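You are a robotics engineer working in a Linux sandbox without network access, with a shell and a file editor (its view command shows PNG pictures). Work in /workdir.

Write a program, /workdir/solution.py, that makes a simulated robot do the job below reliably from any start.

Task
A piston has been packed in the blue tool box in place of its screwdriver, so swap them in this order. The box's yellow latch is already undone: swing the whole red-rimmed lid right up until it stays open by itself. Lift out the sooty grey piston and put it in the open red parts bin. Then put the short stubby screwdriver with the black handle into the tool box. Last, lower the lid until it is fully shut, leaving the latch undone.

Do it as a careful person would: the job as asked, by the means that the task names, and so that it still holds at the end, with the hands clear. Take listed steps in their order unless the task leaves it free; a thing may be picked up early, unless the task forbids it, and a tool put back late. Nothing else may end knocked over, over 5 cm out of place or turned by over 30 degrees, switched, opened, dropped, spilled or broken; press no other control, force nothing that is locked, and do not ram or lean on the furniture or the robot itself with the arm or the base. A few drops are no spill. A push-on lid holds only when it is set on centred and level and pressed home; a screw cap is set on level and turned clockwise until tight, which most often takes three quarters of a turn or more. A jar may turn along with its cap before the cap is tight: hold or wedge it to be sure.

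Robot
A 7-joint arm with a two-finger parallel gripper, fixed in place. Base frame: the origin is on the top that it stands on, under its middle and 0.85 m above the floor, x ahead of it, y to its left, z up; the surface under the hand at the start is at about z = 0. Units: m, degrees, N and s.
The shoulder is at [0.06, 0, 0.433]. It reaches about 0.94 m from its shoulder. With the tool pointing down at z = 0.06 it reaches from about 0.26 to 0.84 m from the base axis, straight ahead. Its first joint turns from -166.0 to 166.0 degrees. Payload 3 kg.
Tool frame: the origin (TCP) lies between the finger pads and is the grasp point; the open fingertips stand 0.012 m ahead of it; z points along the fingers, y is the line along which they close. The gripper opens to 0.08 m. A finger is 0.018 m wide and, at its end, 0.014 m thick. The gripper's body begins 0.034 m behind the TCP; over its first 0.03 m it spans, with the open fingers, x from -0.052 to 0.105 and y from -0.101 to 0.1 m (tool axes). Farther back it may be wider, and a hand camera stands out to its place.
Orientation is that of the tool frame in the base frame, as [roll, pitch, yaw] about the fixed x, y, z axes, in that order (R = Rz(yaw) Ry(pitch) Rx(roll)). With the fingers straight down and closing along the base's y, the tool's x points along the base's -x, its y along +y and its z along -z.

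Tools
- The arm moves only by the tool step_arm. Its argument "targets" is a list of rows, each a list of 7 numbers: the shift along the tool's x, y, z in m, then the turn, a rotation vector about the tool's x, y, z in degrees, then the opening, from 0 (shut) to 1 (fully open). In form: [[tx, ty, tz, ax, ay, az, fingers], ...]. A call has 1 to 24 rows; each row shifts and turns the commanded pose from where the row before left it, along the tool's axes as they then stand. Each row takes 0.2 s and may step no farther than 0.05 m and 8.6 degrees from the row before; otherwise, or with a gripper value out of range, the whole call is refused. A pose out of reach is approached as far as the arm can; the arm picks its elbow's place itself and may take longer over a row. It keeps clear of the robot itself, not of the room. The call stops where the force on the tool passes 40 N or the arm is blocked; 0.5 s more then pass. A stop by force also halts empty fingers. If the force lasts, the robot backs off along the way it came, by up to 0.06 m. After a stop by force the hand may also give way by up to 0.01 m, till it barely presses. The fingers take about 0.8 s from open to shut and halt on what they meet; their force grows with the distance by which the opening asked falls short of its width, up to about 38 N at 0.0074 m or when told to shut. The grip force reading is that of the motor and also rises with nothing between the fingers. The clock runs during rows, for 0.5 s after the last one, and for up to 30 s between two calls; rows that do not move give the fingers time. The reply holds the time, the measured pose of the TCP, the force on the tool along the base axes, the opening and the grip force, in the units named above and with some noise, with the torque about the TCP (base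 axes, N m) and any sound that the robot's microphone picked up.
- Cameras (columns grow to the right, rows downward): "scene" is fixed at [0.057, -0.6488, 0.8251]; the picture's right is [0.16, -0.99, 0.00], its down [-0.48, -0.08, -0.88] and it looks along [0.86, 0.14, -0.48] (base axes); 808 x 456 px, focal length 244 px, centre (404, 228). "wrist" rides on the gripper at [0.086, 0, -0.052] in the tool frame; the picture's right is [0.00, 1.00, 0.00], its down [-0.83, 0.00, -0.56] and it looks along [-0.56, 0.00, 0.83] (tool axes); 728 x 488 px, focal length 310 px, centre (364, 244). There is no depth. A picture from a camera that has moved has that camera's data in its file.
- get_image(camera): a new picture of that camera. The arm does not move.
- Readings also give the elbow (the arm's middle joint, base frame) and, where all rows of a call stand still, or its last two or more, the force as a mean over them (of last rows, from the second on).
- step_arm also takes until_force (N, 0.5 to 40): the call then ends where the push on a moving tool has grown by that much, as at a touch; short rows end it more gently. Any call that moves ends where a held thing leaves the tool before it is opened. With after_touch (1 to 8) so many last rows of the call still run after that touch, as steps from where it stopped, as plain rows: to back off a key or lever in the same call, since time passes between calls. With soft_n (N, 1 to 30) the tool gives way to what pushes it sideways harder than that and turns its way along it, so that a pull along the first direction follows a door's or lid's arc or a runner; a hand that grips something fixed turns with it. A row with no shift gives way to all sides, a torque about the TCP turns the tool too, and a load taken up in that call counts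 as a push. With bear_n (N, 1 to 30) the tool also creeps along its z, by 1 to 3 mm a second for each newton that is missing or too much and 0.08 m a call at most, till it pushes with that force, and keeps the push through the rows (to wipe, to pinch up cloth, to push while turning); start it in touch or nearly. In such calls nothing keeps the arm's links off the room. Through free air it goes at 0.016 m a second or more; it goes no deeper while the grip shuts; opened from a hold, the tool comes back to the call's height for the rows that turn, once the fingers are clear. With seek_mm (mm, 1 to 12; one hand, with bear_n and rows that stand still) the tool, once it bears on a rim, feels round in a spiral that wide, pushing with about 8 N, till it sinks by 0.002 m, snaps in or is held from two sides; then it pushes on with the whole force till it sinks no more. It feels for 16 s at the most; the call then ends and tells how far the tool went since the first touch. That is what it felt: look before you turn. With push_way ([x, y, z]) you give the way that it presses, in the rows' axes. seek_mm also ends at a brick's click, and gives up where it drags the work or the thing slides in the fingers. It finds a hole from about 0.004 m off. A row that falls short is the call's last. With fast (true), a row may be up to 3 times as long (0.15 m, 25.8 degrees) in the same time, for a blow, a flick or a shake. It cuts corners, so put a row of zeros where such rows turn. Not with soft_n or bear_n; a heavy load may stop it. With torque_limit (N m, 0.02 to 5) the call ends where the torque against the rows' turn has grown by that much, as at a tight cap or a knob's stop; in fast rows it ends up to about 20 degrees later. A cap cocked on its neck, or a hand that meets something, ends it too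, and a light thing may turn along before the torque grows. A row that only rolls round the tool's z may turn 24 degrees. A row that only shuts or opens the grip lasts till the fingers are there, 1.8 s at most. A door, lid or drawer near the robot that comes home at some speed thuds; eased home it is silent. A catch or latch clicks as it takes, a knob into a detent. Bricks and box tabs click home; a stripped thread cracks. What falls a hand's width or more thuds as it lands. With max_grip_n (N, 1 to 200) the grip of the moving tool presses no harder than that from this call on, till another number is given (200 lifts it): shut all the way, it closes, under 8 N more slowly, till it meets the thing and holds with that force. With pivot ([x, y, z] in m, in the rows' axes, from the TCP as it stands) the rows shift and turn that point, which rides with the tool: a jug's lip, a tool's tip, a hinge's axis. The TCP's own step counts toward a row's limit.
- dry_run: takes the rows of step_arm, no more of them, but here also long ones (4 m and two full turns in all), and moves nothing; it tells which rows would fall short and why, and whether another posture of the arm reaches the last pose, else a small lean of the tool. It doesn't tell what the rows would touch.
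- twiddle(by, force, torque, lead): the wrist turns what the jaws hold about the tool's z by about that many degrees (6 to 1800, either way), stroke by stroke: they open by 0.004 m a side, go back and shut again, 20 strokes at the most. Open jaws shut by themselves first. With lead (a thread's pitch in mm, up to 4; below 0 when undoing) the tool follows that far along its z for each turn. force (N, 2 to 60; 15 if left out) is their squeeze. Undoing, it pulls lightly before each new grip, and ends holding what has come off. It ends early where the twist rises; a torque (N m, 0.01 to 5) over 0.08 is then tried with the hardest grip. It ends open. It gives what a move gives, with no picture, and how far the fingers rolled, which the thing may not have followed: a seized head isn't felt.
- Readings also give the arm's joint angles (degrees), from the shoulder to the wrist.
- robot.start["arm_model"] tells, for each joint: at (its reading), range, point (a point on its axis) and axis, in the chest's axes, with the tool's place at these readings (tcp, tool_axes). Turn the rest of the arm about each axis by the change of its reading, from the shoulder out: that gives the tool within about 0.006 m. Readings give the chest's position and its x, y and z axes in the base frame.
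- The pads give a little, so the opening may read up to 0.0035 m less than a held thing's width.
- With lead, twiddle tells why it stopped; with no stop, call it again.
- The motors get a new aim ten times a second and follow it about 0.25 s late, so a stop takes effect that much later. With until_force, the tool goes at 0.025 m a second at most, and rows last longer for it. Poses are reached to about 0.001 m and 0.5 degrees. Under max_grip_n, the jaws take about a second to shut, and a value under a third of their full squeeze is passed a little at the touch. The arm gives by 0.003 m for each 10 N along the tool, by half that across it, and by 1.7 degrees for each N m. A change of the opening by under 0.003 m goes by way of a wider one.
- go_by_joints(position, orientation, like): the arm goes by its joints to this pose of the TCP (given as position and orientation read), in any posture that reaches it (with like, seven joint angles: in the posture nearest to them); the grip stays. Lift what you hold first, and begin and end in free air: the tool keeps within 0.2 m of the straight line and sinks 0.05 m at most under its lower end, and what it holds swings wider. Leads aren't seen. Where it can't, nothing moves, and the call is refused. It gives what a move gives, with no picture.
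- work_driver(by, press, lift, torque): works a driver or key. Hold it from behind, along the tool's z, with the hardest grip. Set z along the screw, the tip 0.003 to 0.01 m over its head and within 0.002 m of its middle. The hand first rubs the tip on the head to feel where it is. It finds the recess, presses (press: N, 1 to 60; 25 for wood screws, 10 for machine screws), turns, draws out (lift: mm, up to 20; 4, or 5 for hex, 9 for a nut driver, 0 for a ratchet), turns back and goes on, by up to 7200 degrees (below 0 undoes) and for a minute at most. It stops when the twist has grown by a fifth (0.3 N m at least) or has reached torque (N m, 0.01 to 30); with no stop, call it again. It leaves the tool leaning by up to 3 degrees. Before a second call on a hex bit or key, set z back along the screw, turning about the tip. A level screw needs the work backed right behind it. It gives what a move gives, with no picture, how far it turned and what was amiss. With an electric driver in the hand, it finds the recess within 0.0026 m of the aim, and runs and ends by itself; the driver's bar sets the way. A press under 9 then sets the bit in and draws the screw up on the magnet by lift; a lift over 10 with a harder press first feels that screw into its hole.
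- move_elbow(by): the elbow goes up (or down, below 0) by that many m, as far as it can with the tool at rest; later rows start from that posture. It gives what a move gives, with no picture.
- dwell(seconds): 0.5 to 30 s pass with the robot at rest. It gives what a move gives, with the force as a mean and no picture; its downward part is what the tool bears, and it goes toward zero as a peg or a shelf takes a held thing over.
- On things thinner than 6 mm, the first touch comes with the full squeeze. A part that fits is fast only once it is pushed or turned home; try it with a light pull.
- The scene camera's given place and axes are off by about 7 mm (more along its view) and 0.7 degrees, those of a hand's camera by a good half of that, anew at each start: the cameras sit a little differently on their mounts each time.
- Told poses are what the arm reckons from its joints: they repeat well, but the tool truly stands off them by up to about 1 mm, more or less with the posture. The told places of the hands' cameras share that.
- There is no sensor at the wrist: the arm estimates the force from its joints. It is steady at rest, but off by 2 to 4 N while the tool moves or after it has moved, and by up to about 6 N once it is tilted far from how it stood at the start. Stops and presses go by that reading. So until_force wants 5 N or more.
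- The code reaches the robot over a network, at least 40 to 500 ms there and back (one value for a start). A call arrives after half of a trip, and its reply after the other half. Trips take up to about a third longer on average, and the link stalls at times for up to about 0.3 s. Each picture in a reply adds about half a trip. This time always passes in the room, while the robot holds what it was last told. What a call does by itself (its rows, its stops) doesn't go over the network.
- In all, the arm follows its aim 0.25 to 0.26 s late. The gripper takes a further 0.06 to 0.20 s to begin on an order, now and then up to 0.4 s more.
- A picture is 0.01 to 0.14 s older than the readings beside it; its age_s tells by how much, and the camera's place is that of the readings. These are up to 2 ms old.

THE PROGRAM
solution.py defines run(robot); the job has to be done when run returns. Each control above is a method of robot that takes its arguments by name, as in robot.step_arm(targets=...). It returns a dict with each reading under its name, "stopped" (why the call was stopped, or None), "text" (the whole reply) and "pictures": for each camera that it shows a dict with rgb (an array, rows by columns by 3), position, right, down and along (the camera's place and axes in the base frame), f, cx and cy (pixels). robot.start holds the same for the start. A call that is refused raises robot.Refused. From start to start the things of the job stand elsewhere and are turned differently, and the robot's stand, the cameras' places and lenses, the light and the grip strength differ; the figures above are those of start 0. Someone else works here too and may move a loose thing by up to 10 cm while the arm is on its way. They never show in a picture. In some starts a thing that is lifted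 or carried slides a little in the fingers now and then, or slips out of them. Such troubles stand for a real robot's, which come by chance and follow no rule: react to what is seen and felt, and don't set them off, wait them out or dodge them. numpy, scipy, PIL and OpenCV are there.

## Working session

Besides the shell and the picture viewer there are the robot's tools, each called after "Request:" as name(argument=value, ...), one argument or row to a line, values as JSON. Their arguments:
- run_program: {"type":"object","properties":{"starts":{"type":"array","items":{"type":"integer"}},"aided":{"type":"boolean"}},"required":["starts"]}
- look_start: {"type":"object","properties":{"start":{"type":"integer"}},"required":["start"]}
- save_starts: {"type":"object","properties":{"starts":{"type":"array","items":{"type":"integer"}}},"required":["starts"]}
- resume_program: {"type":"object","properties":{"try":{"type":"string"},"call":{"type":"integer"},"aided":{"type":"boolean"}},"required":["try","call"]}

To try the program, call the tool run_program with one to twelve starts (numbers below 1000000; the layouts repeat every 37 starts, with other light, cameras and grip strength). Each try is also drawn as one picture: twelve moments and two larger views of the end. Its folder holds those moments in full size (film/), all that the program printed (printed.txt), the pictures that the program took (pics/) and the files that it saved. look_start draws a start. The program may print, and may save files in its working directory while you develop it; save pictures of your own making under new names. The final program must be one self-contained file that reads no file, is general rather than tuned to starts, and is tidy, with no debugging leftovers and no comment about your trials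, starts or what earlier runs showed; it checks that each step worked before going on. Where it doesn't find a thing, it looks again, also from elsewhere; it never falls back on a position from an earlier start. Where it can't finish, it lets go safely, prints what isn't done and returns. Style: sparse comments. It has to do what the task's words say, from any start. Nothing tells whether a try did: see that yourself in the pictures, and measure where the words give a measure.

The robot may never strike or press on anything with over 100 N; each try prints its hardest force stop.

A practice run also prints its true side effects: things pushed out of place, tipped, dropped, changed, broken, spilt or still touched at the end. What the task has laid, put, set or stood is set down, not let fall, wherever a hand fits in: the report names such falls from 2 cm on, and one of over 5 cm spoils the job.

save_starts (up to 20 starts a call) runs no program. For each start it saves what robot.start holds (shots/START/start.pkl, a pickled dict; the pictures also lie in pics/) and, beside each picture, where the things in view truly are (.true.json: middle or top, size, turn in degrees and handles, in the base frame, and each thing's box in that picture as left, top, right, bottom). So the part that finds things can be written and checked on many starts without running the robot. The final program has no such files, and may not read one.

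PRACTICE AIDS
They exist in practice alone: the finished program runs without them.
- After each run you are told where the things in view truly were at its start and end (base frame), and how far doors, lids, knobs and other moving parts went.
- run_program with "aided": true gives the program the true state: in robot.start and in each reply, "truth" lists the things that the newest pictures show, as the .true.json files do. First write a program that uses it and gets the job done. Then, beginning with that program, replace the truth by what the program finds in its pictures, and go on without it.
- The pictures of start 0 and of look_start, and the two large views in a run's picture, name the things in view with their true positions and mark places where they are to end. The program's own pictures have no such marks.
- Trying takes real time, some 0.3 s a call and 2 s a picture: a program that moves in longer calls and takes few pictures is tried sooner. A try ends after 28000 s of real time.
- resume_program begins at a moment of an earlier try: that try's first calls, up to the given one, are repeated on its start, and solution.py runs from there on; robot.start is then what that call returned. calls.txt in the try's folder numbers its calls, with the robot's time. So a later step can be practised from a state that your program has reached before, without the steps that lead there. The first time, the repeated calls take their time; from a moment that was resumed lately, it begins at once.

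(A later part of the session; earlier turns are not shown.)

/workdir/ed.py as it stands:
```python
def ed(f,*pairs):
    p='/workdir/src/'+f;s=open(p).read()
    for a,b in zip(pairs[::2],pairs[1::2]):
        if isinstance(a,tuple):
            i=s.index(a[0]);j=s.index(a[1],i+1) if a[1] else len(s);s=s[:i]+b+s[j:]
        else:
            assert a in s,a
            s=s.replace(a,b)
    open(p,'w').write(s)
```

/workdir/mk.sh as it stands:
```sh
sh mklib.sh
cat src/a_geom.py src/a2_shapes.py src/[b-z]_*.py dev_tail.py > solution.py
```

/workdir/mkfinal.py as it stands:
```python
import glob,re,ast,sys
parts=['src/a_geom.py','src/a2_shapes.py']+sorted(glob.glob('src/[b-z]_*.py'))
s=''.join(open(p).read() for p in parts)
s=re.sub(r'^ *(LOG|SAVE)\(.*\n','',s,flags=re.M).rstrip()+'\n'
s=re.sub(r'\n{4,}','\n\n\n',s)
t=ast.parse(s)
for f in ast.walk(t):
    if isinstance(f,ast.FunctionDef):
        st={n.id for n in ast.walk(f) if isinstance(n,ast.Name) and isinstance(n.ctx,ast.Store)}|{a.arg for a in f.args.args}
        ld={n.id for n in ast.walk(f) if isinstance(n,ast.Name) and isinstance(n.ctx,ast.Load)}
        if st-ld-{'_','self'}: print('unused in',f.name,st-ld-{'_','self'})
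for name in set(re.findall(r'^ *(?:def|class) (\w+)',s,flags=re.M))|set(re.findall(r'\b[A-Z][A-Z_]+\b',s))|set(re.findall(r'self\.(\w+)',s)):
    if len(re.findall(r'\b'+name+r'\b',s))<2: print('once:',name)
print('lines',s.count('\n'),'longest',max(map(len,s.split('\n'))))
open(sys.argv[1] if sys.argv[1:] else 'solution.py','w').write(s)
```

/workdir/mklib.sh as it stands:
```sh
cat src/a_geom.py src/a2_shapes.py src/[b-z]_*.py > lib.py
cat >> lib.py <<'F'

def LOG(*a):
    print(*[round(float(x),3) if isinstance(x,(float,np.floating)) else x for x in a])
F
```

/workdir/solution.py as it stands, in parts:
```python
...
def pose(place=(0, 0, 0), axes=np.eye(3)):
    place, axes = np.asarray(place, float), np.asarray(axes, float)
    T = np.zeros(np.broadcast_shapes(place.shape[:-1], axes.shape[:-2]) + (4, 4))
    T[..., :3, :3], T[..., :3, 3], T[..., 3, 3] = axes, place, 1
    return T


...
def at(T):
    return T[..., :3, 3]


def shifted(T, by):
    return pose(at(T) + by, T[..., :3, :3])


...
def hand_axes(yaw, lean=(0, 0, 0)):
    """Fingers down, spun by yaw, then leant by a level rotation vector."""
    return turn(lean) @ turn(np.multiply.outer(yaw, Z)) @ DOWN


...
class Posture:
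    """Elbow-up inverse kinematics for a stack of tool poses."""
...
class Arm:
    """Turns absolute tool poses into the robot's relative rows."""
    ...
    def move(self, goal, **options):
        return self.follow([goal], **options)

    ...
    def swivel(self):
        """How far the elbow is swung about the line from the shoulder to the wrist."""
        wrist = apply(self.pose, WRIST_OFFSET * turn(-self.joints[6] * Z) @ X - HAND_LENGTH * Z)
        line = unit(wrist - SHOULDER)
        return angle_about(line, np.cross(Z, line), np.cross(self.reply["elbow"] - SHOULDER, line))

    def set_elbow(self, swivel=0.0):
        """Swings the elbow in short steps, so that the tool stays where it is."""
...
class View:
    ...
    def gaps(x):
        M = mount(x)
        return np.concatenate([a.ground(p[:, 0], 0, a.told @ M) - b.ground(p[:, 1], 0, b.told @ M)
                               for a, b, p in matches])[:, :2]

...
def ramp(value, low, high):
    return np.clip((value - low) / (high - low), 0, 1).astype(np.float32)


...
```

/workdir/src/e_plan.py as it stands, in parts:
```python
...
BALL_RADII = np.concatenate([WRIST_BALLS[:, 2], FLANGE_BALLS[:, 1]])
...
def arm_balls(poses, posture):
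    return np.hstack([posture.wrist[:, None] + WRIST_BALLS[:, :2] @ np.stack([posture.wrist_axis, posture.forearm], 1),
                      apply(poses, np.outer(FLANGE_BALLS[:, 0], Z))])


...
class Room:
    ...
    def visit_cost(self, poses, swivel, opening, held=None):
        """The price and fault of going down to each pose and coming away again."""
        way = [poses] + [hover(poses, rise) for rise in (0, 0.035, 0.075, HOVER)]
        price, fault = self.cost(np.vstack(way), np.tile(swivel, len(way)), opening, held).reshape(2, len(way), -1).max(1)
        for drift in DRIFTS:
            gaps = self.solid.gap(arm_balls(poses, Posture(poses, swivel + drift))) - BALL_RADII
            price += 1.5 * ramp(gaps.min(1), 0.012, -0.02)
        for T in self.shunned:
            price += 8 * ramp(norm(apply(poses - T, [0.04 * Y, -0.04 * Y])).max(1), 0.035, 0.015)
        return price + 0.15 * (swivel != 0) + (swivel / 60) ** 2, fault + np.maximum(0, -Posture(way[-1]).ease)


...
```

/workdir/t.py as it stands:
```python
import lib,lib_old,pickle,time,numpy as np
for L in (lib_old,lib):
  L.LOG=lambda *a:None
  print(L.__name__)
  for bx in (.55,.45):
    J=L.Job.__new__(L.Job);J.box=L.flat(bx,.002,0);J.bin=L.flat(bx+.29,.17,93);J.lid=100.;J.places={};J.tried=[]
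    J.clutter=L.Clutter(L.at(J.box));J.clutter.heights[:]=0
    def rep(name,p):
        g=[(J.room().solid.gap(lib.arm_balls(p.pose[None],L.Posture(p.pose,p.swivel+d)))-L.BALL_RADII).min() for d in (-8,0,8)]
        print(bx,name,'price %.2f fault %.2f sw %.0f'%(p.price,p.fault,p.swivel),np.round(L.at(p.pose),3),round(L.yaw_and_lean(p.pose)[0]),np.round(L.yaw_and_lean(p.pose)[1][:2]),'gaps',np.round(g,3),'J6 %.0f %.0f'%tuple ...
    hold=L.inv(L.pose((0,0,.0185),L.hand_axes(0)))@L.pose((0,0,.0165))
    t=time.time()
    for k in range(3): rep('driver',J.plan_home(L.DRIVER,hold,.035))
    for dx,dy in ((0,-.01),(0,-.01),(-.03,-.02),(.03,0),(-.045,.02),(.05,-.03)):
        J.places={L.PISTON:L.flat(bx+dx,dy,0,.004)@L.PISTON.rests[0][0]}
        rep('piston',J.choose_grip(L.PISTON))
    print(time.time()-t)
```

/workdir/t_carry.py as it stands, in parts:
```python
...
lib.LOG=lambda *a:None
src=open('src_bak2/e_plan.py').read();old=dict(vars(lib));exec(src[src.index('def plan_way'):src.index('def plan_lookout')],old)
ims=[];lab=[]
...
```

```bash
cd /workdir && sh mk.sh; cat >> solution.py <<'EOF'
def run(robot):
    a=Arm(robot);top=a.aim
    def show(k): print(k,'z %.3f sw %.1f'%(a.pose[2,3],a.swivel()),a.joints.round(0))
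    show('start')
    for lean,sw in ((None,None),(None,0),(None,10),(None,20),((-3,3,0),0),((-3,3,0),10),((-3,3,0),20)):
        T=top if lean is None else pose(at(top),hand_axes(90,lean))
        a.move(T)
        if sw is not None: a.set_elbow(sw)
        show('%s %s'%(lean,sw))
        a.move(shifted(T,-0.1*Z),step=.01,until_force=8);show('   down')
        a.move(T,step=.02);show('   up')
EOF
```

```text
(no output)
```

Request:
resume_program(
  try="066_start284",
  call=120,
)

```text
start 284: the program ran to its end; ended at 354 s after 31 calls; force stops 0; side effects: box stubby screwdriver is still touched; picture: runs/068_start284/film.png
truly, at the start (base frame, m): tool box lid middle [0.45, 0.004, 0.096], turned to -0.0 degrees (shut 0.0, open 100.0); stubby screwdriver middle [0.859, -0.043, 0.017], turned 165.0 degrees; clear organiser cover middle [0.451, 0.004, 0.118], turned to -0.0 degrees (shut 0.0, open 85.0); left red clip middle [0.474, -0.066, 0.104], turned to -0.0 degrees (shut 0.0, open 80.0); right red clip middle [0.524, -0.066, 0.104], turned to -0.0 degrees (shut 0.0, open 80.0); yellow latch middle [0.429, -0.093, 0.102], turned to 79.8 degrees (shut 0.0, open 80.0); blue tool box middle [0.45, 0.0, 0.044], turned 0.0 degrees; open grease tin middle [0.49, 0.16, 0.018], turned 0.0 degrees; new air filter middle [0.35, 0.15, 0.027], turned 4.0 degrees; measuring jug middle [0.37, 0.3, 0.073], turned 20.0 degrees; parts bin middle [0.721, 0.152, 0.063], turned -9.0 degrees
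truly, at the end (base frame, m): tool box lid middle [0.451, 0.093, 0.156], turned to 100.0 degrees (shut 0.0, open 100.0); stubby screwdriver middle [0.449, 0.012, 0.16], turned 89.0 degrees; blue tool box top [0.45, 0.005, 0.004], turned 0.0 degrees; clear organiser cover middle [0.452, 0.115, 0.152], turned to 0.4 degrees (shut 0.0, open 85.0); blue tool box middle [0.45, 0.001, 0.044], turned 0.0 degrees; new air filter middle [0.35, 0.15, 0.027], turned 4.0 degrees; measuring jug middle [0.37, 0.3, 0.073], turned 20.0 degrees; new spark plug middle [0.18, 0.16, 0.044], turned 0.0 degrees; parts bin middle [0.721, 0.152, 0.063], turned -9.0 degrees; spark plug stand middle [0.18, 0.16, 0.011], turned 0.0 degrees; degreaser bottle middle [0.17, 0.3, 0.112], turned 20.0 degrees
truly, parts that move: tool box lid turns from 0 (shut) to 100 (open) degrees: -0 at the start, -0 to 100 on the way, 100 at the end; clear organiser cover turns from 0 (shut) to 85 (open) degrees: -0 at the start, -0 to 0.4 on the way, 0.4 at the end; left red clip turns from 0 (shut) to 80 (open) degrees: -0 at the start, -0 to -0 on the way, -0 at the end; right red clip turns from 0 (shut) to 80 (open) degrees: -0 at the start, -0 to -0 on the way, -0 at the end; yellow latch turns from 0 (shut) to 80 (open) degrees: 79.8 at the start, 79.5 to 80 on the way, 80 at the end
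start z 0.162 sw -3.3 [ 16.  12. -16. 153. -26.  22. -59.]
None None z 0.162 sw -3.3 [ 16.  12. -16. 153. -26.  22. -59.]
   down z 0.062 sw -10.6 [ 18.  33. -18. 147. -25.   7. -56.]
   up z 0.162 sw -3.8 [ 18.  12. -18. 153. -25.  22. -59.]
None 0 z 0.162 sw -3.8 [ 18.  12. -18. 153. -25.  22. -59.]
   down z 0.062 sw -10.3 [ 18.  33. -17. 147. -26.   7. -55.]
   up z 0.162 sw -3.5 [ 16.  12. -16. 153. -26.  22. -59.]
None 10 z 0.162 sw 9.3 [-41.  16.  37. 150. -49.  30. -43.]
   down z 0.062 sw 13.7 [-31.  35.  22. 141. -73.  27. -23.]
   up z 0.162 sw 8.9 [-40.  15.  36. 151. -48.  30. -44.]
None 20 z 0.162 sw 19.8 [-62.  24.  56. 149. -61.  38. -35.]
   down z 0.062 sw 26.6 [-48.  42.  38. 140. -83.  38. -20.]
   up z 0.162 sw 19.1 [-61.  23.  56. 149. -60.  38. -36.]
(-3, 3, 0) 0 z 0.162 sw 0.2 [ -4.  11.   1. 155. -12.  17. -82.]
   down z 0.062 sw -2.7 [  1.  32.  -5. 149. -16.   2. -76.]
   up z 0.161 sw 0.4 [ -6.  11.   2. 155. -12.  17. -81.]
(-3, 3, 0) 10 z 0.162 sw 9.4 [-46.  15.  38. 153. -38.  21. -63.]
   down z 0.061 sw 9.0 [-27.  34.  15. 143. -65.  13. -40.]
   up z 0.162 sw 9.1 [-45.  15.  37. 153. -37.  21. -64.]
(-3, 3, 0) 20 z 0.162 sw 18.7 [-66.  23.  55. 151. -53.  28. -52.]
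   down z 0.061 sw 22.1 [-47.  40.  32. 141. -78.  24. -33.]
   up z 0.162 sw 17.6 [-64.  22.  53. 152. -52.  27. -53.]
```

```bash
cd /workdir && cp sol_final_066.py solution.py; cat > e.py <<'EOF'
from ed import ed
ed('e_plan.py',
'''            gaps = self.solid.gap(arm_balls(poses, Posture(poses, swivel + drift))) - BALL_RADII
            price += 1.5 * ramp(gaps.min(1), 0.012, -0.02)
''','''            strayed = Posture(poses, swivel + drift)
            gap = (self.solid.gap(arm_balls(poses, strayed)) - BALL_RADII).min(1)
            price += 1.5 * ramp(gap, 0.012, -0.02) + 0.7 * ramp(strayed.joints[:, 5], 14, 4)
''')
EOF
python e.py; sh mklib.sh; sed -i 's/for L in (lib_old,lib)/for L in (lib,)/; s/for d in (-8,0,8)/for d in (-14,-7,0,8)/; s/range(3): rep/range(5): rep/' t.py; python t.py
```

```text
lib
0.55 driver price 0.23 fault 0.00 sw 13 [ 0.55  -0.019  0.022] 90 [-6.  2.] gaps [-0.004  0.026  0.028  0.028] J6 21 31
0.55 driver price 0.24 fault 0.00 sw 14 [ 0.547 -0.019  0.023] 93 [-5.  3.] gaps [-0.002  0.026  0.026  0.026] J6 21 31
0.55 driver price 0.23 fault 0.00 sw 12 [ 0.549 -0.019  0.023] 94 [-7.  2.] gaps [-0.003  0.025  0.029  0.029] J6 21 31
0.55 driver price 0.23 fault 0.00 sw 14 [ 0.546 -0.019  0.023] 91 [-3.  4.] gaps [-0.007  0.024  0.024  0.024] J6 21 31
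0.55 driver price 0.23 fault 0.00 sw 12 [ 0.548 -0.019  0.023] 91 [-6.  3.] gaps [-0.007  0.023  0.028  0.028] J6 21 31
0.55 piston price 0.26 fault 0.00 sw 18 [ 0.55  -0.01   0.036] 85 [-1.  1.] gaps [0.008 0.035 0.039 0.039] J6 22 31
0.55 piston price 0.26 fault 0.00 sw 18 [ 0.55  -0.01   0.036] 87 [-2.  1.] gaps [0.005 0.033 0.04  0.04 ] J6 21 31
0.55 piston price 1.95 fault 0.00 sw 19 [ 0.52  -0.02   0.038] 94 [ 0. 15.] gaps [0.002 0.019 0.03  0.03 ] J6 34 47
0.55 piston price 2.58 fault 0.00 sw 25 [ 0.58 -0.    0.04] 79 [ -5. -13.] gaps [0.025 0.025 0.025 0.025] J6 23 28
0.55 piston price 4.08 fault 0.00 sw 28 [0.506 0.018 0.041] 76 [10. 15.] gaps [0.004 0.019 0.033 0.038] J6 33 46
0.55 piston price 4.41 fault 0.00 sw 17 [ 0.599 -0.029  0.04 ] 86 [-12. -19.] gaps [0.031 0.031 0.031 0.031] J6 23 24
51.442662715911865
0.45 driver price 0.28 fault 0.00 sw 18 [ 0.449 -0.019  0.023] 94 [-7.  2.] gaps [0.029 0.029 0.029 0.029] J6 23 29
0.45 driver price 0.28 fault 0.00 sw 18 [ 0.447 -0.019  0.023] 89 [-6.  3.] gaps [0.028 0.028 0.028 0.028] J6 23 30
0.45 driver price 0.29 fault 0.00 sw 18 [ 0.449 -0.019  0.023] 90 [-6.  2.] gaps [0.029 0.029 0.029 0.029] J6 23 29
0.45 driver price 0.28 fault 0.00 sw 17 [ 0.448 -0.019  0.023] 87 [-6.  3.] gaps [0.028 0.028 0.028 0.028] J6 23 30
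0.45 driver price 0.27 fault 0.00 sw 18 [ 0.448 -0.019  0.023] 93 [-6.  3.] gaps [0.028 0.028 0.028 0.028] J6 23 29
0.45 piston price 0.32 fault 0.00 sw 24 [ 0.45  -0.01   0.037] 89 [-2.  0.] gaps [0.04 0.04 0.04 0.04] J6 23 30
0.45 piston price 0.32 fault 0.00 sw 24 [ 0.45  -0.01   0.037] 93 [-1.  1.] gaps [0.039 0.039 0.039 0.039] J6 23 30
0.45 piston price 1.91 fault 0.00 sw 14 [ 0.42  -0.02   0.038] 94 [-0. 15.] gaps [-0.009  0.026  0.031  0.031] J6 23 38
0.45 piston price 3.69 fault 0.00 sw -14 [ 0.48  -0.     0.039] 88 [ 14. -18.] gaps [0.01  0.013 0.016 0.022] J6 27 24
0.45 piston price 3.91 fault 0.00 sw 25 [0.405 0.019 0.04 ] 77 [11. 16.] gaps [-0.003  0.026  0.037  0.037] J6 23 39
0.45 piston price 4.47 fault 0.00 sw 8 [ 0.5   -0.029  0.039] 85 [-14. -20.] gaps [0.025 0.025 0.025 0.025] J6 22 17
49.24880313873291
```

```bash
cd /workdir && python mkfinal.py | tail -1; cp solution.py sol_final_069.py
```

```text
lines 1689 longest 130
```

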